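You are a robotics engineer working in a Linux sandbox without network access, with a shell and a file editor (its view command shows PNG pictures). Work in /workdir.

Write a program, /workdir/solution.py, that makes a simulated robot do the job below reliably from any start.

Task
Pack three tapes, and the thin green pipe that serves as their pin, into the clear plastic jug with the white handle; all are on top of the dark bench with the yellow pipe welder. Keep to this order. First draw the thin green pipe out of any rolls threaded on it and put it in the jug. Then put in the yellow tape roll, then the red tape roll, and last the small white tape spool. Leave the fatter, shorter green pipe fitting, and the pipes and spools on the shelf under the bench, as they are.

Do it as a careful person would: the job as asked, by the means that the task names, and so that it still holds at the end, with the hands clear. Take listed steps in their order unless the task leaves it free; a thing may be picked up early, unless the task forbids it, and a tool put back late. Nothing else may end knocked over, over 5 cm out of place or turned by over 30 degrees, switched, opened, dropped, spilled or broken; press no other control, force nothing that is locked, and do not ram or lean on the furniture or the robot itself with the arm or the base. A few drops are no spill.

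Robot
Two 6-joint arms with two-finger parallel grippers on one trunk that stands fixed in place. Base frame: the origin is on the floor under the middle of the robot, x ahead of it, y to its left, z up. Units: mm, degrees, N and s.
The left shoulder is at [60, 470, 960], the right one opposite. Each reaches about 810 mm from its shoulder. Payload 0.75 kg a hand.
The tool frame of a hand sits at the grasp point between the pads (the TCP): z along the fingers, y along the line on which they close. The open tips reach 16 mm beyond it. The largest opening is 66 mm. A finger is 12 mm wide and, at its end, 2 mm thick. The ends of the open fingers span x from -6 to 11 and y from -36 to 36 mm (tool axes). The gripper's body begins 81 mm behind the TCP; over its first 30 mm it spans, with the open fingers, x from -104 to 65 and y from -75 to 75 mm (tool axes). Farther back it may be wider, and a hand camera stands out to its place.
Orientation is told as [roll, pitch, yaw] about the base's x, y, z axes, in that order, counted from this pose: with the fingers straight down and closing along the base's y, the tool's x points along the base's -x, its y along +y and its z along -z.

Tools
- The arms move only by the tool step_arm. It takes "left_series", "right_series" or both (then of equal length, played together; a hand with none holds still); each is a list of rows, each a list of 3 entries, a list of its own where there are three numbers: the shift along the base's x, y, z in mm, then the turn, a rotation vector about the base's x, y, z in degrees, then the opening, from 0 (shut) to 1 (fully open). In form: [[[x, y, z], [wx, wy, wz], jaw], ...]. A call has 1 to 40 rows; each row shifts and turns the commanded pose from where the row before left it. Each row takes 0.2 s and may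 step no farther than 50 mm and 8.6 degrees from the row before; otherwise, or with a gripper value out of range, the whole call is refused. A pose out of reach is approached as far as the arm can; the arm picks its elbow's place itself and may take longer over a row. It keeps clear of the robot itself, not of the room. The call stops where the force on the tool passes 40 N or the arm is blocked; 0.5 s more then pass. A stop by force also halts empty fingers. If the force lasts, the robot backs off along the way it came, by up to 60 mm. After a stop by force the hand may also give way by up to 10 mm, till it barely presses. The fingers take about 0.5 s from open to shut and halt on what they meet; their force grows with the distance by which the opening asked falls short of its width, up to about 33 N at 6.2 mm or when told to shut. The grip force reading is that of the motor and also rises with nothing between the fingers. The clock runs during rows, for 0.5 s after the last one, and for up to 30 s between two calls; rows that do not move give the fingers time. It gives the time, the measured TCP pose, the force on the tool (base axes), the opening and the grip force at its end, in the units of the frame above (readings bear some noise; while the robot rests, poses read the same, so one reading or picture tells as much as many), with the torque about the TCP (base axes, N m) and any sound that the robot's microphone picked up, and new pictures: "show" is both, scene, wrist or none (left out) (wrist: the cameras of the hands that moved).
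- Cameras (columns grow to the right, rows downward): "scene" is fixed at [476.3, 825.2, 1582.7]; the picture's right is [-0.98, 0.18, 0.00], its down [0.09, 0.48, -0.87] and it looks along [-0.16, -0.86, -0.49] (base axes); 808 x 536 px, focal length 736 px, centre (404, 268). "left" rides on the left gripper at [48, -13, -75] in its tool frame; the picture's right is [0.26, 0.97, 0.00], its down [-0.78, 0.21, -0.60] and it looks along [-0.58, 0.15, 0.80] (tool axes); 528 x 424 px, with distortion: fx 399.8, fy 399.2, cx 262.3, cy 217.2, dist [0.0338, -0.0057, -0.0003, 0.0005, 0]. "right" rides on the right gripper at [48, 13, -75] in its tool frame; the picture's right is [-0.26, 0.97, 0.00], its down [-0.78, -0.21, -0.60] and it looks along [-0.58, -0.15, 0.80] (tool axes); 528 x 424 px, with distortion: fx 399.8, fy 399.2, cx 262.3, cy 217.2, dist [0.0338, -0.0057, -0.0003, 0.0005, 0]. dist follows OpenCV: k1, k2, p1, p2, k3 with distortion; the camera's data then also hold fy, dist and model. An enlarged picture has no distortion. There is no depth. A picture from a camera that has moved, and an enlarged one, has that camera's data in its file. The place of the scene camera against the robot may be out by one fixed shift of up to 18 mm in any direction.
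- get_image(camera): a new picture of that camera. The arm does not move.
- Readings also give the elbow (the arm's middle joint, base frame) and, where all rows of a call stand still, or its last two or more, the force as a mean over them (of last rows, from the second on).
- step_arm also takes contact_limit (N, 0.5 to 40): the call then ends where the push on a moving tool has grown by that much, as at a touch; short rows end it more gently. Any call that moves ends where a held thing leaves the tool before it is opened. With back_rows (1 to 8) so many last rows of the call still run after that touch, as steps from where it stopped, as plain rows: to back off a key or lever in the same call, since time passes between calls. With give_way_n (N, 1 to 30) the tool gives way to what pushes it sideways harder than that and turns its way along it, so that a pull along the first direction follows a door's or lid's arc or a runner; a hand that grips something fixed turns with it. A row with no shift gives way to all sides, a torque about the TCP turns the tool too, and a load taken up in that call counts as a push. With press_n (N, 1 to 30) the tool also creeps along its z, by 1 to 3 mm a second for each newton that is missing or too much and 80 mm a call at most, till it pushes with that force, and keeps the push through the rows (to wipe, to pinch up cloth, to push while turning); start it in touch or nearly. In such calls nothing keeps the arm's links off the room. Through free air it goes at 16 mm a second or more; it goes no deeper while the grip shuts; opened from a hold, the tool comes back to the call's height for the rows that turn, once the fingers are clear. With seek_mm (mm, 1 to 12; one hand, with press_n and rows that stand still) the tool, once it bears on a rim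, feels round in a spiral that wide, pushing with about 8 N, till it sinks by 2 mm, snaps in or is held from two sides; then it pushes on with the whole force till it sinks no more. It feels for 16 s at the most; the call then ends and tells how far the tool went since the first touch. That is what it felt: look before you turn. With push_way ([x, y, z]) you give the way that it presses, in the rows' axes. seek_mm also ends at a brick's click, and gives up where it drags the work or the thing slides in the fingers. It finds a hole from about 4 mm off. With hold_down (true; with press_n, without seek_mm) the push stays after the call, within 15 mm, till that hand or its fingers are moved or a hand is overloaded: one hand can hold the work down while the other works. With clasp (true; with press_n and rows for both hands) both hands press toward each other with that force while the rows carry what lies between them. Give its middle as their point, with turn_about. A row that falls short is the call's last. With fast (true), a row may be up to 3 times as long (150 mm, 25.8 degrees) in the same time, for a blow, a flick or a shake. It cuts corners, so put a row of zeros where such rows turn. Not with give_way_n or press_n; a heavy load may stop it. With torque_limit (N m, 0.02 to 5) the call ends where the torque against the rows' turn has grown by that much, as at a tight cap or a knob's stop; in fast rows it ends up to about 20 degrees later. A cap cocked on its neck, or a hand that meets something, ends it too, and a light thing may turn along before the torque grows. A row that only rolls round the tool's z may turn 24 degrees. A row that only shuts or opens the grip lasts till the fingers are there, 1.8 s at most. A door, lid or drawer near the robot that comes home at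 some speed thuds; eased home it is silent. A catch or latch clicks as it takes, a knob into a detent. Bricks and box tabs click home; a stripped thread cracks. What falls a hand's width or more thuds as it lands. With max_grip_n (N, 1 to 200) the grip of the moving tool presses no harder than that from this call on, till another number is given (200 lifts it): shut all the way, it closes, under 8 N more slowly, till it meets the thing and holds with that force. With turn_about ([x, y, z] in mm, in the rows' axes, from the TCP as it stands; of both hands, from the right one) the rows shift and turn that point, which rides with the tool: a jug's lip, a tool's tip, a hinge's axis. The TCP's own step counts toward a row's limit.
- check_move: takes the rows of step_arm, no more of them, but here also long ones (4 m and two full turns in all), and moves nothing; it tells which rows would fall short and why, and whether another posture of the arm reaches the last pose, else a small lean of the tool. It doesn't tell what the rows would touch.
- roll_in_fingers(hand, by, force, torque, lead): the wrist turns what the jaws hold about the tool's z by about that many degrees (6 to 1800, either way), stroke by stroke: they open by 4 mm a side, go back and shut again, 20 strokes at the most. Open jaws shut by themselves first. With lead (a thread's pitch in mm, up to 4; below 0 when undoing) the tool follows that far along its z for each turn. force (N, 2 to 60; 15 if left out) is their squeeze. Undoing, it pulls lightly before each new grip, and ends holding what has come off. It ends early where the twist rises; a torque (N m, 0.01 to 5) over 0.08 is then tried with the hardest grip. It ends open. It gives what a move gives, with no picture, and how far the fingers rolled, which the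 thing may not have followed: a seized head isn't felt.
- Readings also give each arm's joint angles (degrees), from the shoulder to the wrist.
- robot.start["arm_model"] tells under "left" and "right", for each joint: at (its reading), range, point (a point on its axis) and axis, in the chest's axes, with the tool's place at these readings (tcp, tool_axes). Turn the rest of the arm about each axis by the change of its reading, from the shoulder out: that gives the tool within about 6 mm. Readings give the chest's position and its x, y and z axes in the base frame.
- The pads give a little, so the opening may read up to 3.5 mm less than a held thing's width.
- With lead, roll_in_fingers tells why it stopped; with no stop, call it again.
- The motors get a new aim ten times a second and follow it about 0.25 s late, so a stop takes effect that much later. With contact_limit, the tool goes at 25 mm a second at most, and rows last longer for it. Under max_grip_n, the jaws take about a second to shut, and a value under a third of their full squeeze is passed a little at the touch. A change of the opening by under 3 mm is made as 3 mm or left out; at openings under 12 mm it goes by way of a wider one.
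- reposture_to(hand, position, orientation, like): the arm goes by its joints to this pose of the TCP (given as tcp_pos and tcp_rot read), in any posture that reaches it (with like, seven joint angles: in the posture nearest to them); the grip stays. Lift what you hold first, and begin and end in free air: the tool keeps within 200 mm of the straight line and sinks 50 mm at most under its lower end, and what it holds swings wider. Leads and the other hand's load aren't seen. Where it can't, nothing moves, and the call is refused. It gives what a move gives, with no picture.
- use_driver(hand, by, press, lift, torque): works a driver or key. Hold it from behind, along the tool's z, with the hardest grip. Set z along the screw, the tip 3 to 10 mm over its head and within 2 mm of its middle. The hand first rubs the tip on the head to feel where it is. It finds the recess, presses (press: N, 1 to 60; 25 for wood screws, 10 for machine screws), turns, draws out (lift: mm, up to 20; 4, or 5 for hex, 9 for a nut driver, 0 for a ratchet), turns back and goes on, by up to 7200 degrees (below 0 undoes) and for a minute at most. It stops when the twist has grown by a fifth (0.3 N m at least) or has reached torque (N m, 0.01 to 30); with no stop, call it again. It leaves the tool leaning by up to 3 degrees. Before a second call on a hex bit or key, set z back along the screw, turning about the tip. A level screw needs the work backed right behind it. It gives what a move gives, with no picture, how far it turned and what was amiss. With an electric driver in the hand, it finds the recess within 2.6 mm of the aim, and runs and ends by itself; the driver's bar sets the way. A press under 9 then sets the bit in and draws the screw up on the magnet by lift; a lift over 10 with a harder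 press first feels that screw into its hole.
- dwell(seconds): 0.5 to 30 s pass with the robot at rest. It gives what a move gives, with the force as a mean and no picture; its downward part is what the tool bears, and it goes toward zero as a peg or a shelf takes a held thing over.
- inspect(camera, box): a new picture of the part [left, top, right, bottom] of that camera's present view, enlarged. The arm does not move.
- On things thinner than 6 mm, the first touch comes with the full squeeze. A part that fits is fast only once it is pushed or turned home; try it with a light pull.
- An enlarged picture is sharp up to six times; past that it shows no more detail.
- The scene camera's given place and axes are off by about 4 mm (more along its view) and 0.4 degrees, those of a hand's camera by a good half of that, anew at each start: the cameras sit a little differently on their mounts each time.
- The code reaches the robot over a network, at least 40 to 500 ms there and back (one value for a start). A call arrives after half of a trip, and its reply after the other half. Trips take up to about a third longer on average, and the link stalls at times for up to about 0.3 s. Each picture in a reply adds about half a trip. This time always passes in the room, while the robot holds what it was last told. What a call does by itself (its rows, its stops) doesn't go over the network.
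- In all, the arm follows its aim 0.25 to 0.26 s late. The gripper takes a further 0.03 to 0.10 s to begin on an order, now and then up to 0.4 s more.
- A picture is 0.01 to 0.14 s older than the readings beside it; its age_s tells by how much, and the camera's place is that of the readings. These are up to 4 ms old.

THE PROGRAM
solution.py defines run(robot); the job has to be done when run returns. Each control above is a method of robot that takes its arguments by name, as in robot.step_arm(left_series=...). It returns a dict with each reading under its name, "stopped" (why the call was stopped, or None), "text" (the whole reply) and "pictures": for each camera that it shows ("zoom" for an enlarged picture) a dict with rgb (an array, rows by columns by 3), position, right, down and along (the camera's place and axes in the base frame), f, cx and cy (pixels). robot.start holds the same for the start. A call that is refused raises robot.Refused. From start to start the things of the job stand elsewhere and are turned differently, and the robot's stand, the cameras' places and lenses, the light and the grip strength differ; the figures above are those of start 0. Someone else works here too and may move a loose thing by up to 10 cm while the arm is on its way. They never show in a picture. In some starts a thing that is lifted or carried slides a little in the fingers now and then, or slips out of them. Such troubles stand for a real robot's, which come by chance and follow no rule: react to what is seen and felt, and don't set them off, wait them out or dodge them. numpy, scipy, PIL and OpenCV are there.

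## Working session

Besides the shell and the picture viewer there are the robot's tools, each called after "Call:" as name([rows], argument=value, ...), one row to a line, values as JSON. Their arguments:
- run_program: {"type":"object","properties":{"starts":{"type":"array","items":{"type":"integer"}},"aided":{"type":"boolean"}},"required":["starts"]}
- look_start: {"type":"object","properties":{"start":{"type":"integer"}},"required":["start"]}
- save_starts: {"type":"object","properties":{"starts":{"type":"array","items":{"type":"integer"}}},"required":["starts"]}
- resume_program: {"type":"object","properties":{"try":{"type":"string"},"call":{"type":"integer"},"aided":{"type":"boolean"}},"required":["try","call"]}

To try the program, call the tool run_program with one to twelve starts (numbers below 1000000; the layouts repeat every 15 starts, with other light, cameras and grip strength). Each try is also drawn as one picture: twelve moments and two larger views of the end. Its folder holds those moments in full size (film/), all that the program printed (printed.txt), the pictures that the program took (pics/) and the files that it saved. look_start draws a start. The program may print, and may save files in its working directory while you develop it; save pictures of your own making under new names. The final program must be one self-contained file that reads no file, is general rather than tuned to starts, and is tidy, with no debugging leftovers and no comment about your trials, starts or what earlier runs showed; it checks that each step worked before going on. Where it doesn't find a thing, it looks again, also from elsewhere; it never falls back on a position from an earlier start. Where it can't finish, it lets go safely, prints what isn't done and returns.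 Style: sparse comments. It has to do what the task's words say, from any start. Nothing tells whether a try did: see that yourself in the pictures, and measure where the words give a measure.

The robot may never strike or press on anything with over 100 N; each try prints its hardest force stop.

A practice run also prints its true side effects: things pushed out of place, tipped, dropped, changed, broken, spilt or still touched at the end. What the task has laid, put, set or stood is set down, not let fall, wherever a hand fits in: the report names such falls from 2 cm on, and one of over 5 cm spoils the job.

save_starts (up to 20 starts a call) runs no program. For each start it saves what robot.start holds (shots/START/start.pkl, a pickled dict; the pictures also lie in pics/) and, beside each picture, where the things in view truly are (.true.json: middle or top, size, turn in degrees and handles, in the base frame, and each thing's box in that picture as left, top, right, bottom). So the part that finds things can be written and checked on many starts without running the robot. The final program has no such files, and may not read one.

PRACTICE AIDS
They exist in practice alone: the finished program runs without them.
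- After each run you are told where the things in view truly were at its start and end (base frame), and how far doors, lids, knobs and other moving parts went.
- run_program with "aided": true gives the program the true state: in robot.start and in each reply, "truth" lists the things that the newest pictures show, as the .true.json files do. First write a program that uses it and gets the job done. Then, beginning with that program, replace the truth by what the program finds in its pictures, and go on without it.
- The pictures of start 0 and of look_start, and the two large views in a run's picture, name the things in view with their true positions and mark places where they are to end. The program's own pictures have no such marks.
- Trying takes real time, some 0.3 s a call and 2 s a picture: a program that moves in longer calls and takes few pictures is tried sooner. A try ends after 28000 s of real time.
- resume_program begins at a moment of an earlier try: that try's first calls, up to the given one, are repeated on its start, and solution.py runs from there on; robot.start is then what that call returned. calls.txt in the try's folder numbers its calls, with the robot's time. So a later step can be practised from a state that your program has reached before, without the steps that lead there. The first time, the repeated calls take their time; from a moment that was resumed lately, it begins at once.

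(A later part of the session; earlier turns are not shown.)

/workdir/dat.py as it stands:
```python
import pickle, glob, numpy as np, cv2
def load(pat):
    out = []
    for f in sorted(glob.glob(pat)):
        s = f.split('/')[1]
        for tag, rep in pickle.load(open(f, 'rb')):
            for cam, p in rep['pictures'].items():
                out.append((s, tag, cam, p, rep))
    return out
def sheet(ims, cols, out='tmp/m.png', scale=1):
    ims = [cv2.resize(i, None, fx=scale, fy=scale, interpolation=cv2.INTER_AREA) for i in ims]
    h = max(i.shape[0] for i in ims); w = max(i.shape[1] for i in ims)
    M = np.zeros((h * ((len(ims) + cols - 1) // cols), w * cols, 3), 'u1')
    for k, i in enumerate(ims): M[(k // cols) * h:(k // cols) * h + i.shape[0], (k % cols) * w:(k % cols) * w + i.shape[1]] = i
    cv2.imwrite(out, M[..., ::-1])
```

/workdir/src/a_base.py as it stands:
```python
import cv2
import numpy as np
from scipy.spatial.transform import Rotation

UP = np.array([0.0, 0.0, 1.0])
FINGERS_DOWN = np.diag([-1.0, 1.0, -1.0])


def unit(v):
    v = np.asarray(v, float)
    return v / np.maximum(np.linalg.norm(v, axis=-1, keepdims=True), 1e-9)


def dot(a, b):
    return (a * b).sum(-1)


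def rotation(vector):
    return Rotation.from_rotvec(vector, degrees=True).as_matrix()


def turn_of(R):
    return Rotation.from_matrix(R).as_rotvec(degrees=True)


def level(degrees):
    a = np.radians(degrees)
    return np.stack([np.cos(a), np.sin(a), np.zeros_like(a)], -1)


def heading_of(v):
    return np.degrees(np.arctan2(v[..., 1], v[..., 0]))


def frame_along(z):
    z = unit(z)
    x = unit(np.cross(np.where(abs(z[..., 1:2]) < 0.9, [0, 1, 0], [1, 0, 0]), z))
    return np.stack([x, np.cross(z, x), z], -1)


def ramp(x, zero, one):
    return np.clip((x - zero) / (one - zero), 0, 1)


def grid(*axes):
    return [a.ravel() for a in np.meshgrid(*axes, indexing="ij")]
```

View /workdir/tmp/m.png

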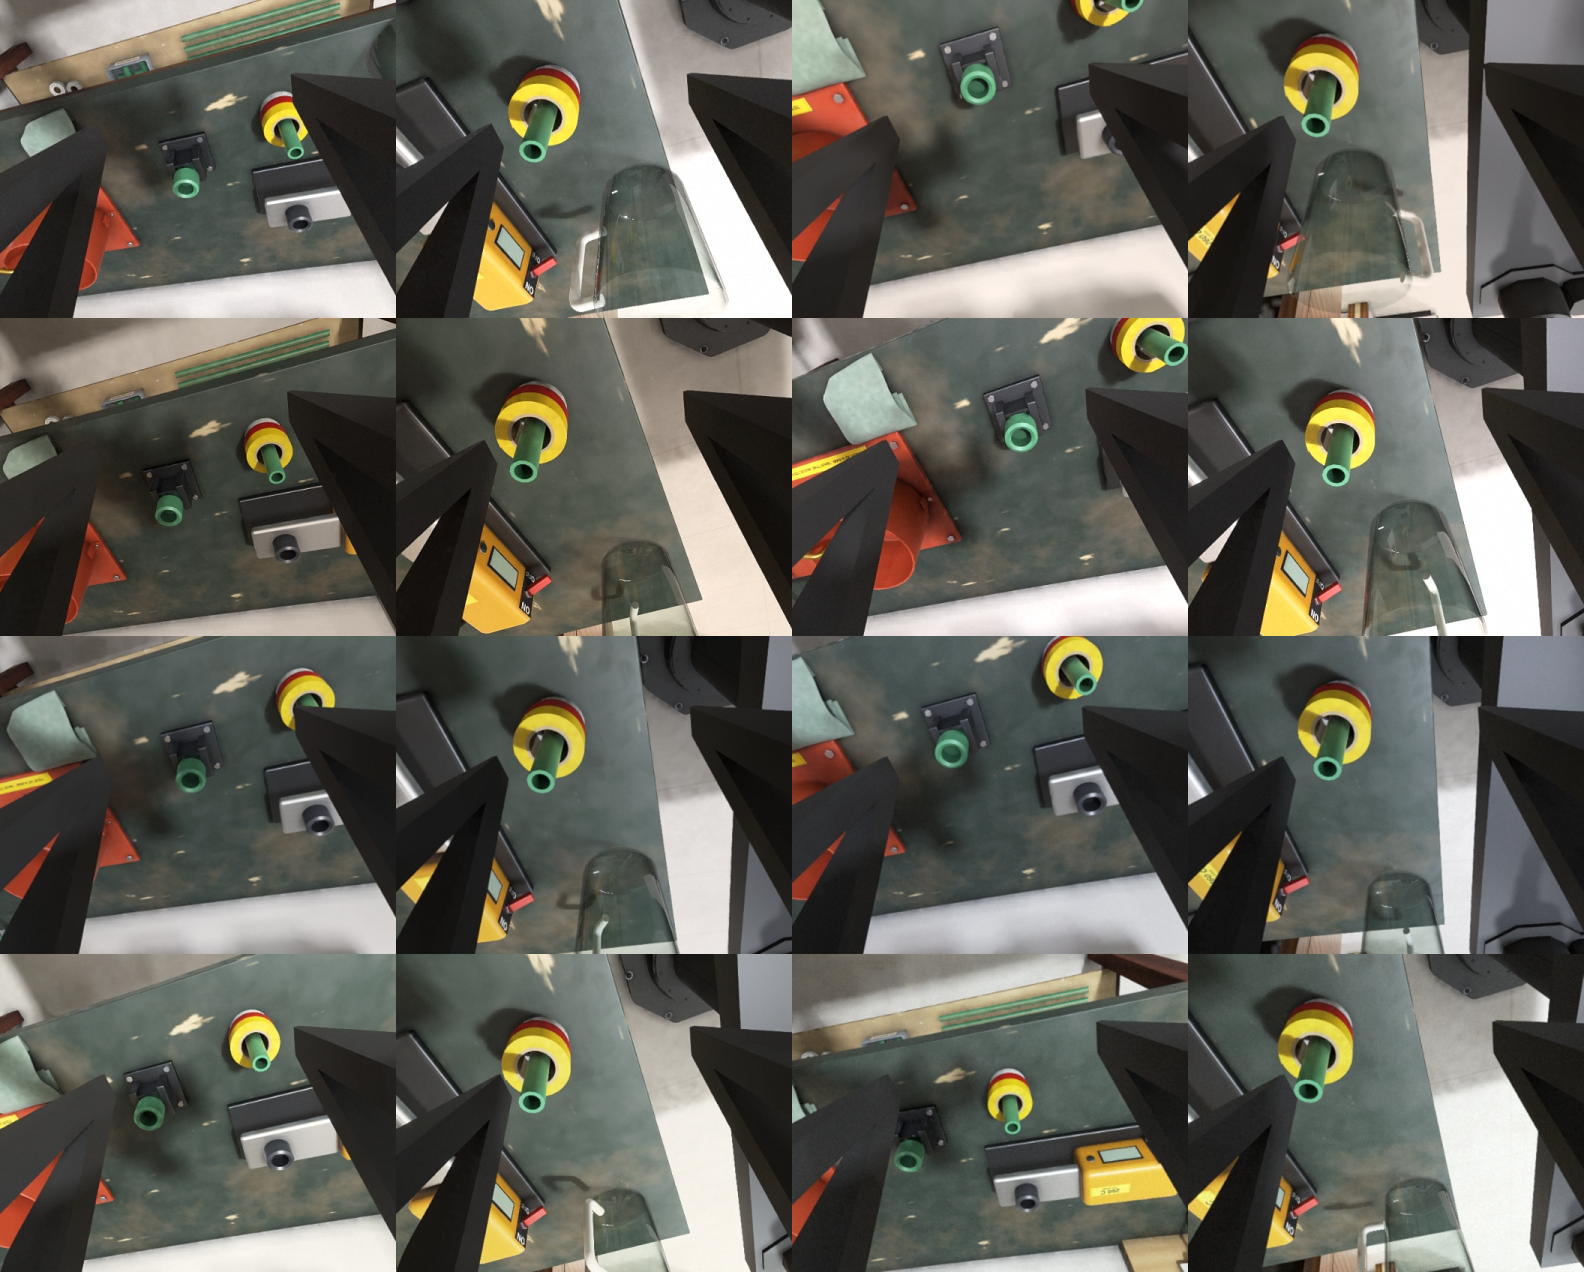

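```bash
cd /workdir && python3 - <<'E'
import re
s=open('src/a_base.py').read()
s=s.replace("from scipy.spatial.transform import Rotation\n","from scipy.spatial import cKDTree\nfrom scipy.spatial.transform import Rotation\n")
s+='''

def length(v):
    return np.linalg.norm(v, axis=-1)


def angle_between(a, b):
    return np.degrees(np.arccos(np.clip(dot(unit(a), unit(b)), -1, 1)))


def over(x, start, scale):
    """A cost that sets in where x passes start, in the direction of scale."""
    return np.maximum((x - start) / scale, 0) ** 2


def hand_axes(heading, tilt, spin=0):
    """Tool axes with the fingers leaning from straight down toward a heading."""
    angles = np.stack(np.broadcast_arrays(heading, -np.asarray(tilt), spin), -1)
    return Rotation.from_euler("ZYZ", angles, degrees=True).as_matrix() @ FINGERS_DOWN


def placed(points, p, R):
    return p[..., None, :] + points @ np.swapaxes(R, -1, -2)
'''
s=s.replace('UP = np.array','ORDER = ("pipe", "yellow", "red", "white")\nUP = np.array')
s=s.replace('''def unit(v):''','''class Setback(Exception):
    """A step did not work; the job looks again and retries."""


def unit(v):''')
open('src/a_base.py','w').write(s)
E
cat > src/b_shapes.py <<'E'
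def cylinder_distance(q, radius, hole, height):
    r = np.hypot(q[..., 0], q[..., 1])
    a, b = np.maximum(r - radius, hole - r), abs(q[..., 2]) - height / 2
    return np.hypot(np.maximum(a, 0), np.maximum(b, 0)) + np.minimum(np.maximum(a, b), 0)


def box_points(box, step):
    q = np.stack(grid(*(np.linspace(lo, hi, int((hi - lo) / step) + 2) for lo, hi in box.T)), -1)
    return q[((q == box[0]) | (q == box[1])).any(1)]


def circle(radius, z, step):
    n = max(8, int(2 * np.pi * radius / step))
    out = level(np.arange(n) * 360 / n)
    return radius * out + z * UP, np.cross(UP, out), out, 2 * np.pi * radius / n


def side_lines(eye, low, high, height, step):
    n = max(2, int(height / step))
    t = np.tile((np.arange(n) + 0.5) / n, 2)
    radius = low + (high - low) * (eye[:, 2] / height + 0.5)
    cosine = radius / np.maximum(np.hypot(eye[:, 0], eye[:, 1]), 1e-6)
    half = np.degrees(np.arccos(np.clip(cosine, -1, 1)))
    out = level(heading_of(eye)[:, None] + half[:, None] * np.repeat([-1, 1], n))
    q = (low + (high - low) * t)[:, None] * out + (t[:, None] - 0.5) * height * UP
    return q, unit((high - low) * out + height * UP), out, height / n * (cosine < 1)[:, None]


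def join(eye, parts, clear_parts):
    """Outline points, their outward normals across the view, their lengths, and which are of clear plastic."""
    points, normals, lengths, clear = [], [], [], []
    for k, (q, along, out, ds) in enumerate(parts):
        across = np.cross(along, unit(eye[:, None] - q))
        points.append(np.broadcast_to(q, across.shape))
        normals.append(unit(across) * np.sign(dot(across, out))[..., None])
        lengths.append(ds * length(across))
        clear.append(np.full(across.shape[1], k < clear_parts))
    return np.hstack(points), np.hstack(normals), np.hstack(lengths), np.hstack(clear)


class Ring:
    """A roll, spool or pipe: a hollow cylinder about its own z."""

    def __init__(self, colour, radius, hole, height, core=None):
        self.colour, self.radius, self.hole, self.height, self.core = colour, radius, hole, height, core
        self.points = np.vstack([circle(radius, z, 12)[0] for z in np.linspace(-0.5, 0.5, int(height / 20) + 2) * height])

    def distance(self, q):
        return cylinder_distance(q, self.radius, self.hole, self.height)

    def outline(self, eye, step):
        parts = [side_lines(eye, self.radius, self.radius, self.height, step)]
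        for end in (-1, 1):
            q, along, out, ds = circle(self.radius, end * self.height / 2, step)
            cap = end * eye[:, None, 2] > self.height / 2
            wall = dot(out, eye[:, None] - q) > 0
            parts.append((q, along, out + end * UP, ds * (cap != wall)))
        if self.core:
            q, along, out, ds = circle(self.core, 0, step)
            face = np.sign(eye[:, None, 2:]) * self.height / 2 * UP
            facing = (abs(eye[:, 2:]) - self.height / 2) / length(eye)[:, None]
            parts.append((q + face, along, -out, ds * ramp(facing, 0.1, 0.3)))
        return join(eye, parts, 0)


class Jug:
    """A clear, slightly conical beaker with a white handle toward its own x."""

    colour, radius, foot, height, wall, floor, tube = "white", 58.4, 51.0, 150.0, 2.0, 4.0, 6.0
    handle = np.array([[58, 0, 53.8], [83, 0, 53.8], [90, 0, 51], [93, 0, 43], [93, 0, -25],
                       [90, 0, -33], [83, 0, -36.2], [55, 0, -36.2]], float)
    points = np.vstack([circle(radius, height / 2, 20)[0], circle(foot, -height / 2, 20)[0], handle])

    def distance(self, q):
        lo, hi = self.handle.min(0) - self.tube, self.handle.max(0) + self.tube
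        grip = length(q - np.clip(q, [0, lo[1], -self.height / 2], hi))
        return np.minimum(cylinder_distance(q, self.radius, -self.radius, self.height), grip)

    def lowest(self, off_axis, margin):
        """How far over its foot a point can be let down, this far from the axis."""
        wall = (off_axis + margin + self.wall - self.foot) / (self.radius - self.foot) * self.height
        return np.clip(wall, self.floor, self.height + margin)

    def outline(self, eye, step):
        body = [side_lines(eye, self.foot, self.radius, self.height, step),
                circle(self.radius, self.height / 2, step)]
        q, along, out, ds = circle(self.foot, -self.height / 2, step)
        body.append((q, along, out, ds * (dot(out, eye[:, None] - q) > 0)))
        lengths = np.r_[0, np.cumsum(length(np.diff(self.handle, axis=0)))]
        s = np.arange(step / 4, lengths[-1], step / 2)
        line = np.stack([np.interp(s, lengths, c) for c in self.handle.T], -1)
        along = unit(np.gradient(line, axis=0))
        out = unit(np.cross(along, eye[:, None] - line))
        return join(eye, body + [(line + k * self.tube * out, along, k * out, step / 2) for k in (-1, 1)], len(body))


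SHAPES = {"pipe": Ring("green", 9.9, 6.5, 110), "yellow": Ring("yellow", 31, 16, 19, 20.3),
          "red": Ring("red", 31, 16, 19, 20.3), "white": Ring("white", 28, 10, 16.5, 12.5), "jug": Jug()}

# A finger's cross-sections in tool axes: z, least x, greatest x, inner and outer face beyond half the opening.
FINGER = np.array([[16, -2, 9, 0, 2], [0, -6.5, 12, 0.5, 9], [-20, -14, 17, 2.5, 17],
                   [-45, -25, 27, 5, 26], [-55, -26, 28, 6, 27], [-73, -19, 19, 6, 27]], float)
# The right hand's rail, cameras, motor and wrist as boxes in tool axes.
HAND = np.array([[[-22, -75, -96], [22, 75, -73]], [[20, -1, -100], [66, 27, -70]], [[-115, -22, -134], [-20, 22, -92]],
                 [[-38, -38, -135], [32, 38, -96]], [[-32, -34, -225], [32, 34, -135]]], float)


def finger_points(opening, sign, heights, across=2):
    z, u, v = grid(heights, np.linspace(0, 1, across), [0, 1])
    x0, x1, inner, outer = (np.interp(-z, -FINGER[:, 0], c) for c in FINGER.T[1:])
    return np.stack([x0 + u * (x1 - x0), sign * (opening / 2 + inner + v * (outer - inner)), z], -1)
E
python3 - <<'E'
import pickle,cv2,numpy as np
from dat import *
d=pickle.load(open('/workdir/runs/007_start5/hand.pkl','rb'))
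sheet([x[1]['rgb'] for x in d],2,out='/workdir/tmp/m.png')
E
ls runs/005_start8/pics | head -80; cat runs/005_start8/log.txt | cut -c1-220 | head -90
```

```text
000_left.json
000_left.png
000_right.json
000_right.png
000_scene.json
000_scene.png
005_left.json
005_left.png
005_scene.json
005_scene.png
006_left.json
006_left.png
006_scene.json
006_scene.png
007_left.json
007_left.png
007_scene.json
007_scene.png
008_left.json
008_left.png
008_scene.json
008_scene.png
009_right.json
009_right.png
009_scene.json
009_scene.png
010_right.json
010_right.png
010_scene.json
010_scene.png
011_right.json
011_right.png
011_scene.json
011_scene.png
012_right.json
012_right.png
012_scene.json
012_scene.png
013_right.json
013_right.png
013_scene.json
013_scene.png
027_left.json
027_left.png
027_scene.json
027_scene.png
028_scene.json
028_scene.png
029_scene.json
029_scene.png
030_scene.json
030_scene.png
031_scene.json
031_scene.png
032_scene.json
032_scene.png
033_scene.json
033_scene.png
034_scene.json
034_scene.png
035_scene.json
035_scene.png
036_scene.json
036_scene.png
037_scene.json
037_scene.png
038_right.json
038_right.png
038_scene.json
038_scene.png
041_left.json
041_left.png
041_scene.json
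041_scene.png
043_right.json
043_right.png
043_scene.json
043_scene.png
044_right.json
044_right.png
l t 3.0 [248.8, 203.6, 1152.8] [-0.3, -40.2, -39.7] F [0.7, -0.5, 7.6] w 65.9 0.0 
l t 6.4 [314.6, -90.6, 1015.9] [2.0, -70.9, -36.8] F [-2.7, 16.0, -0.1] w 65.9 0.0 
l t 7.6 [314.6, -92.0, 1016.8] [1.8, -71.4, -36.8] F [-2.3, 14.1, 1.0] w 42.1 0.0 
l t 8.8 [332.1, -101.6, 946.6] [0.0, -72.0, -34.7] F [-1.3, 3.8, 4.0] w 42.1 0.0 
l t 9.7 [332.0, -101.5, 944.0] [-0.2, -72.4, -34.9] F [0.8, -6.6, 2.7] w 42.1 0.0 
l t 10.9 [378.3, -130.6, 939.9] [0.7, -71.8, -35.8] F [-8.0, 18.3, 3.2] w 42.1 0.0 
l t 11.8 [379.9, -133.9, 944.9] [0.5, -71.7, -35.5] F [-7.2, 19.3, 2.6] w 42.1 0.0 
[('short ', [388.0, -140.0, 915.0], 0), ('plasti', [370.0, 59.0, 935.0], 0), ('insula', [390.0, -140.0, 904.0], 0), ('insula', [390.0, -140.0, 885.0], 0), ('thread', [388.0, -140.0, 868.0], 0)]
r t 16.1 [389.4, -177.1, 1008.6] [1.4, -34.9, 99.2] F [-15.5, -6.5, -5.2] w 65.9 0.1 
r t 16.9 [393.6, -174.4, 1009.0] [0.6, -35.2, 99.7] F [-10.8, -7.3, -2.6] w 65.9 0.1 
r t 18.2 [391.1, -139.4, 967.5] [-0.8, -35.1, 100.6] F [2.1, -0.5, 5.7] w 65.9 0.1 
r t 19.1 [388.7, -139.1, 961.6] [-0.7, -35.4, 100.4] F [4.1, 1.2, 9.3] w 65.9 0.0 
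r t 20.6 [387.6, -139.1, 959.0] [-0.3, -35.3, 100.2] F [-1.6, -1.9, 5.3] w 18.7 32.2 
[('short ', [386.0, -141.0, 915.0], 0), ('plasti', [370.0, 59.0, 935.0], 0), ('insula', [387.0, -141.0, 904.0], 0), ('insula', [388.0, -140.0, 885.0], 0), ('thread', [386.0, -140.0, 868.0], 0)]
l t 21.5 [378.9, -136.2, 942.7] [0.2, -71.7, -35.4] F [-4.0, 11.3, 4.7] w 42.1 0.0 
l t 22.2 [379.5, -135.9, 943.5] [-0.8, -72.1, -34.1] F [0.2, -0.9, 3.0] w 42.1 0.0 
l t 23.0 [379.4, -135.8, 943.2] [-1.3, -72.3, -33.7] F [1.1, -3.9, 5.3] w 42.1 0.0 
l t 23.8 [379.3, -135.8, 940.8] [-1.4, -72.3, -33.6] F [2.2, -4.6, 4.6] w 42.1 0.0 
l t 24.6 [379.1, -135.9, 936.3] [-0.8, -72.1, -34.2] F [-1.7, 2.8, 5.4] w 42.1 0.1 
l t 25.4 [379.2, -136.1, 933.9] [-0.9, -72.1, -34.1] F [-0.1, 0.9, 4.4] w 42.1 0.0 
l t 26.2 [379.2, -136.3, 933.3] [-1.8, -72.3, -33.2] F [2.1, -3.4, 4.6] w 42.1 0.0 
l t 26.9 [379.2, -136.0, 933.1] [-2.6, -72.7, -32.4] F [1.3, -3.9, 7.0] w 42.1 0.0 
l t 27.7 [379.3, -136.1, 932.9] [-2.6, -72.8, -32.5] F [-0.6, 3.8, 8.4] w 42.1 0.5 
l t 28.5 [379.5, -136.4, 932.9] [-2.6, -73.1, -32.5] F [-1.8, 5.9, 8.5] w 42.1 0.0 
l t 29.3 [379.7, -136.7, 932.9] [-2.9, -73.5, -32.3] F [0.6, 0.8, 10.0] w 42.1 0.0 
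l t 30.1 [380.1, -137.1, 932.8] [-2.8, -73.7, -32.4] F [-1.7, 6.1, 12.2] w 42.1 0.1 
l t 30.9 [380.1, -137.2, 932.8] [-2.7, -73.8, -32.5] F [-2.3, 7.1, 11.8] w 42.1 0.5 
[('short ', [386.0, -140.0, 915.0], 0), ('plasti', [370.0, 59.0, 935.0], 0), ('insula', [387.0, -141.0, 904.0], 0), ('insula', [388.0, -141.0, 885.0], 0), ('thread', [386.0, -140.0, 868.0], 0)]
r t 31.7 [387.7, -139.2, 959.1] [-0.3, -35.2, 100.3] F [-3.8, -1.2, -2.4] w 18.7 31.9 
[('short ', [386.0, -141.0, 915.0], 0), ('plasti', [370.0, 59.0, 935.0], 0), ('insula', [387.0, -141.0, 904.0], 0), ('insula', [388.0, -141.0, 885.0], 0), ('thread', [386.0, -141.0, 868.0], 0)]
[380.1, -137.2, 932.8] [-1.2, 6.0, 12.0]
r t 32.5 [386.6, -141.3, 959.1] [0.3, -34.6, 100.2] F [-8.8, -4.7, -7.4] w 18.7 32.2 
[('short ', [385.0, -142.0, 915.0], 1), ('plasti', [370.0, 59.0, 935.0], 0), ('insula', [385.0, -143.0, 904.0], 0), ('insula', [386.0, -142.0, 885.0], 0), ('thread', [384.0, -142.0, 868.0], 0)]
[378.1, -138.3, 932.9] [-2.5, 5.6, 10.6]
r t 33.4 [385.6, -142.8, 959.6] [1.0, -33.9, 99.9] F [-15.4, -7.9, -13.2] w 18.4 32.2 
[('short ', [383.0, -144.0, 916.0], 3), ('plasti', [370.0, 59.0, 935.0], 0), ('insula', [383.0, -143.0, 905.0], 0), ('insula', [384.0, -143.0, 886.0], 0), ('thread', [382.0, -143.0, 868.0], 0)]
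[376.7, -139.3, 933.4] [-2.1, 4.9, 12.4]
r t 34.2 [385.3, -143.9, 960.2] [1.5, -33.6, 99.7] F [-14.2, -8.3, -15.6] w 18.4 31.9 
[('short ', [382.0, -145.0, 916.0], 3), ('plasti', [370.0, 59.0, 935.0], 0), ('insula', [382.0, -144.0, 905.0], 1), ('insula', [382.0, -144.0, 886.0], 1), ('thread', [380.0, -143.0, 869.0], 1)]
[375.9, -139.9, 933.6] [-3.0, 4.2, 11.4]
r t 35.0 [385.2, -143.7, 962.7] [1.9, -33.4, 99.4] F [-15.0, -7.9, -15.9] w 18.4 32.4 
[('short ', [382.0, -145.0, 918.0], 4), ('plasti', [370.0, 59.0, 935.0], 0), ('insula', [382.0, -144.0, 905.0], 2), ('insula', [382.0, -143.0, 886.0], 2), ('thread', [379.0, -143.0, 869.0], 2)]
[375.9, -140.1, 934.0] [-3.6, 4.4, 11.5]
r t 35.9 [385.4, -144.1, 964.2] [2.2, -33.2, 99.1] F [-10.7, -7.0, -16.8] w 18.4 32.0 
[('short ', [382.0, -145.0, 920.0], 4), ('plasti', [370.0, 59.0, 935.0], 0), ('insula', [381.0, -144.0, 906.0], 3), ('insula', [382.0, -143.0, 887.0], 3), ('thread', [379.0, -143.0, 869.0], 3)]
[375.9, -139.9, 934.2] [-2.3, 3.2, 12.3]
r t 36.8 [385.2, -144.0, 966.6] [2.6, -33.1, 98.9] F [-10.1, -6.2, -18.8] w 18.4 31.7 
[('short ', [382.0, -145.0, 922.0], 5), ('plasti', [370.0, 59.0, 935.0], 0), ('insula', [381.0, -144.0, 906.0], 3), ('insula', [381.0, -144.0, 887.0], 3), ('thread', [378.0, -143.0, 869.0], 3)]
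[375.9, -140.0, 934.4] [-3.0, 3.3, 11.7]
r t 37.6 [385.5, -143.3, 969.5] [2.9, -32.9, 98.7] F [-9.0, -4.8, -20.0] w 18.4 32.2 
[('short ', [382.0, -145.0, 925.0], 5), ('plasti', [370.0, 59.0, 935.0], 0), ('insula', [381.0, -144.0, 906.0], 3), ('insula', [381.0, -143.0, 887.0], 3), ('thread', [378.0, -142.0, 870.0], 3)]
[376.0, -140.0, 934.6] [-2.1, 3.2, 12.0]
r t 38.4 [386.6, -142.3, 974.7] [3.0, -33.1, 98.6] F [-0.4, -0.9, -12.1] w 18.4 31.6 
[('short ', [383.0, -144.0, 930.0], 5), ('plasti', [370.0, 59.0, 935.0], 0), ('insula', [382.0, -144.0, 904.0], 0), ('insula', [381.0, -143.0, 885.0], 0), ('thread', [378.0, -142.0, 868.0], 0)]
[376.9, -139.5, 933.0] [-1.1, 1.3, 11.9]
r t 39.3 [387.1, -139.7, 985.2] [2.8, -33.9, 98.3] F [0.3, 0.3, -9.6] w 18.4 31.6 
[('short ', [383.0, -141.0, 941.0], 5), ('plasti', [370.0, 59.0, 935.0], 0), ('insula', [382.0, -143.0, 904.0], 0), ('insula', [381.0, -143.0, 885.0], 0), ('thread', [378.0, -142.0, 868.0], 0)]
[377.0, -139.4, 932.9] [-2.0, 0.7, 10.5]
r t 40.7 [389.0, -138.0, 1026.9] [2.8, -34.1, 98.3] F [-0.2, 0.2, -9.3] w 18.4 31.7 
[('short ', [385.0, -139.0, 982.0], 5), ('plasti', [370.0, 59.0, 935.0], 0), ('insula', [382.0, -143.0, 904.0], 0), ('insula', [381.0, -143.0, 885.0], 0), ('thread', [379.0, -142.0, 868.0], 0)]
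l t 42.5 [376.7, -136.4, 932.6] [1.0, -71.6, -35.8] F [-2.1, 3.2, -0.6] w 41.8 0.0 
l t 44.5 [290.0, -70.9, 1032.4] [1.7, -71.3, -36.7] F [5.2, -17.5, -2.5] w 42.1 0.1 
l t 48.4 [250.6, 304.4, 1164.9] [-1.4, -40.4, -38.5] F [0.5, -0.9, -9.8] w 42.1 0.0 
[('short ', [386.0, -139.0, 986.0], 5), ('plasti', [370.0, 59.0, 935.0], 0), ('insula', [379.0, -136.0, 904.0], 0), ('insula', [380.0, -139.0, 885.0], 0), ('thread', [379.0, -142.0, 868.0], 0)]
r t 50.6 [391.7, -137.1, 1146.4] [-1.8, -33.4, 59.6] F [0.9, 0.0, -9.3] w 18.4 31.9 
r t 52.8 [377.9, 28.4, 1179.0] [-1.0, -36.6, 58.9] F [-5.5, -8.8, -4.3] w 18.4 32.4 
r t 53.8 [378.1, 28.9, 1178.8] [-1.0, -36.7, 58.8] F [-4.0, -8.4, -3.7] w 18.4 32.4 
[('short ', [383.0, 27.0, 1130.0], 5), ('plasti', [370.0, 59.0, 935.0], 0), ('insula', [379.0, -136.0, 904.0], 0), ('insula', [380.0, -139.0, 885.0], 0), ('thread', [379.0, -142.0, 868.0], 0)]
r t 55.0 [378.2, 29.0, 1178.0] [-1.0, -36.6, 58.7] F [-5.1, -9.1, -3.9] w 40.3 0.1 
[('short ', [389.0, 33.0, 920.0], 4), ('plasti', [370.0, 59.0, 935.0], 0), ('insula', [379.0, -136.0, 904.0], 0), ('insula', [380.0, -139.0, 885.0], 0), ('thread', [379.0, -142.0, 868.0], 0)]
r t 57.3 [389.3, -131.4, 1087.9] [0.5, 1.1, 45.4] F [19.4, 20.2, 9.2] w 40.3 0.0 
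r t 58.5 [387.8, -133.1, 1088.0] [0.5, 1.6, 45.4] F [8.2, 10.4, 1.0] w 34.2 0.0 
r t 60.4 [394.8, -156.5, 955.7] [-0.2, -0.2, 45.1] F [13.9, 13.4, 1.7] w 34.2 0.2 
r t 61.3 [396.2, -155.5, 955.0] [-0.2, -0.7, 45.1] F [6.4, 6.0, 2.5] w 34.2 0.1 
r t 62.3 [396.9, -152.9, 926.9] [-0.1, -1.6, 45.1] F [2.4, 0.7, 6.7] w 34.2 0.0 
r t 63.2 [393.6, -154.6, 913.9] [0.2, 0.7, 45.1] F [-12.2, -12.9, -1.9] w 34.2 0.1 
r t 64.5 [393.4, -154.1, 914.0] [0.3, 0.7, 45.0] F [-4.2, -3.3, 2.0] w 13.7 32.0 
[('short ', [386.0, 31.0, 919.0], 0), ('plasti', [370.0, 59.0, 935.0], 0), ('insula', [378.0, -143.0, 905.0], 1), ('insula', [380.0, -146.0, 886.0], 1), ('thread', [378.0, -142.0, 868.0], 1)]
r t 66.3 [397.7, -151.4, 1043.2] [0.2, 1.9, 45.4] F [-2.0, -1.3, -9.0] w 13.7 31.8 
r t 68.4 [389.3, 15.5, 1071.8] [-0.3, -25.9, 58.2] F [-13.6, -21.2, -9.5] w 13.7 32.0 
r t 69.3 [389.7, 20.4, 1063.2] [-0.2, -25.8, 58.4] F [-4.3, -6.1, 0.7] w 13.7 31.8 
r t 70.4 [387.0, 25.2, 1012.0] [0.0, -24.3, 58.6] F [10.2, 13.2, 6.5] w 13.7 32.4 
r t 71.3 [387.4, 23.6, 1008.7] [0.4, -24.0, 58.6] F [13.9, 22.3, 5.9] w 13.7 31.8 
[('short ', [386.0, 31.0, 919.0], 0), ('plasti', [370.0, 59.0, 935.0], 0), ('insula', [372.0, 34.0, 997.0], 24), ('insula', [380.0, -146.0, 885.0], 0), ('thread', [378.0, -142.0, 868.0], 0)]
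r t 72.5 [387.4, 23.4, 1008.9] [0.4, -24.0, 58.5] F [4.9, 7.5, -2.1] w 24.5 0.1 
[('short ', [387.0, 31.0, 919.0], 1), ('plasti', [370.0, 59.0, 935.0], 0), ('insula', [379.0, 31.0, 965.0], 57), ('insula', [380.0, -146.0, 885.0], 0), ('thread', [378.0, -142.0, 868.0], 0)]
r t 74.0 [386.4, 16.2, 1117.9] [0.1, -26.7, 58.6] F [-16.0, -22.6, -14.3] w 24.8 0.0 
```

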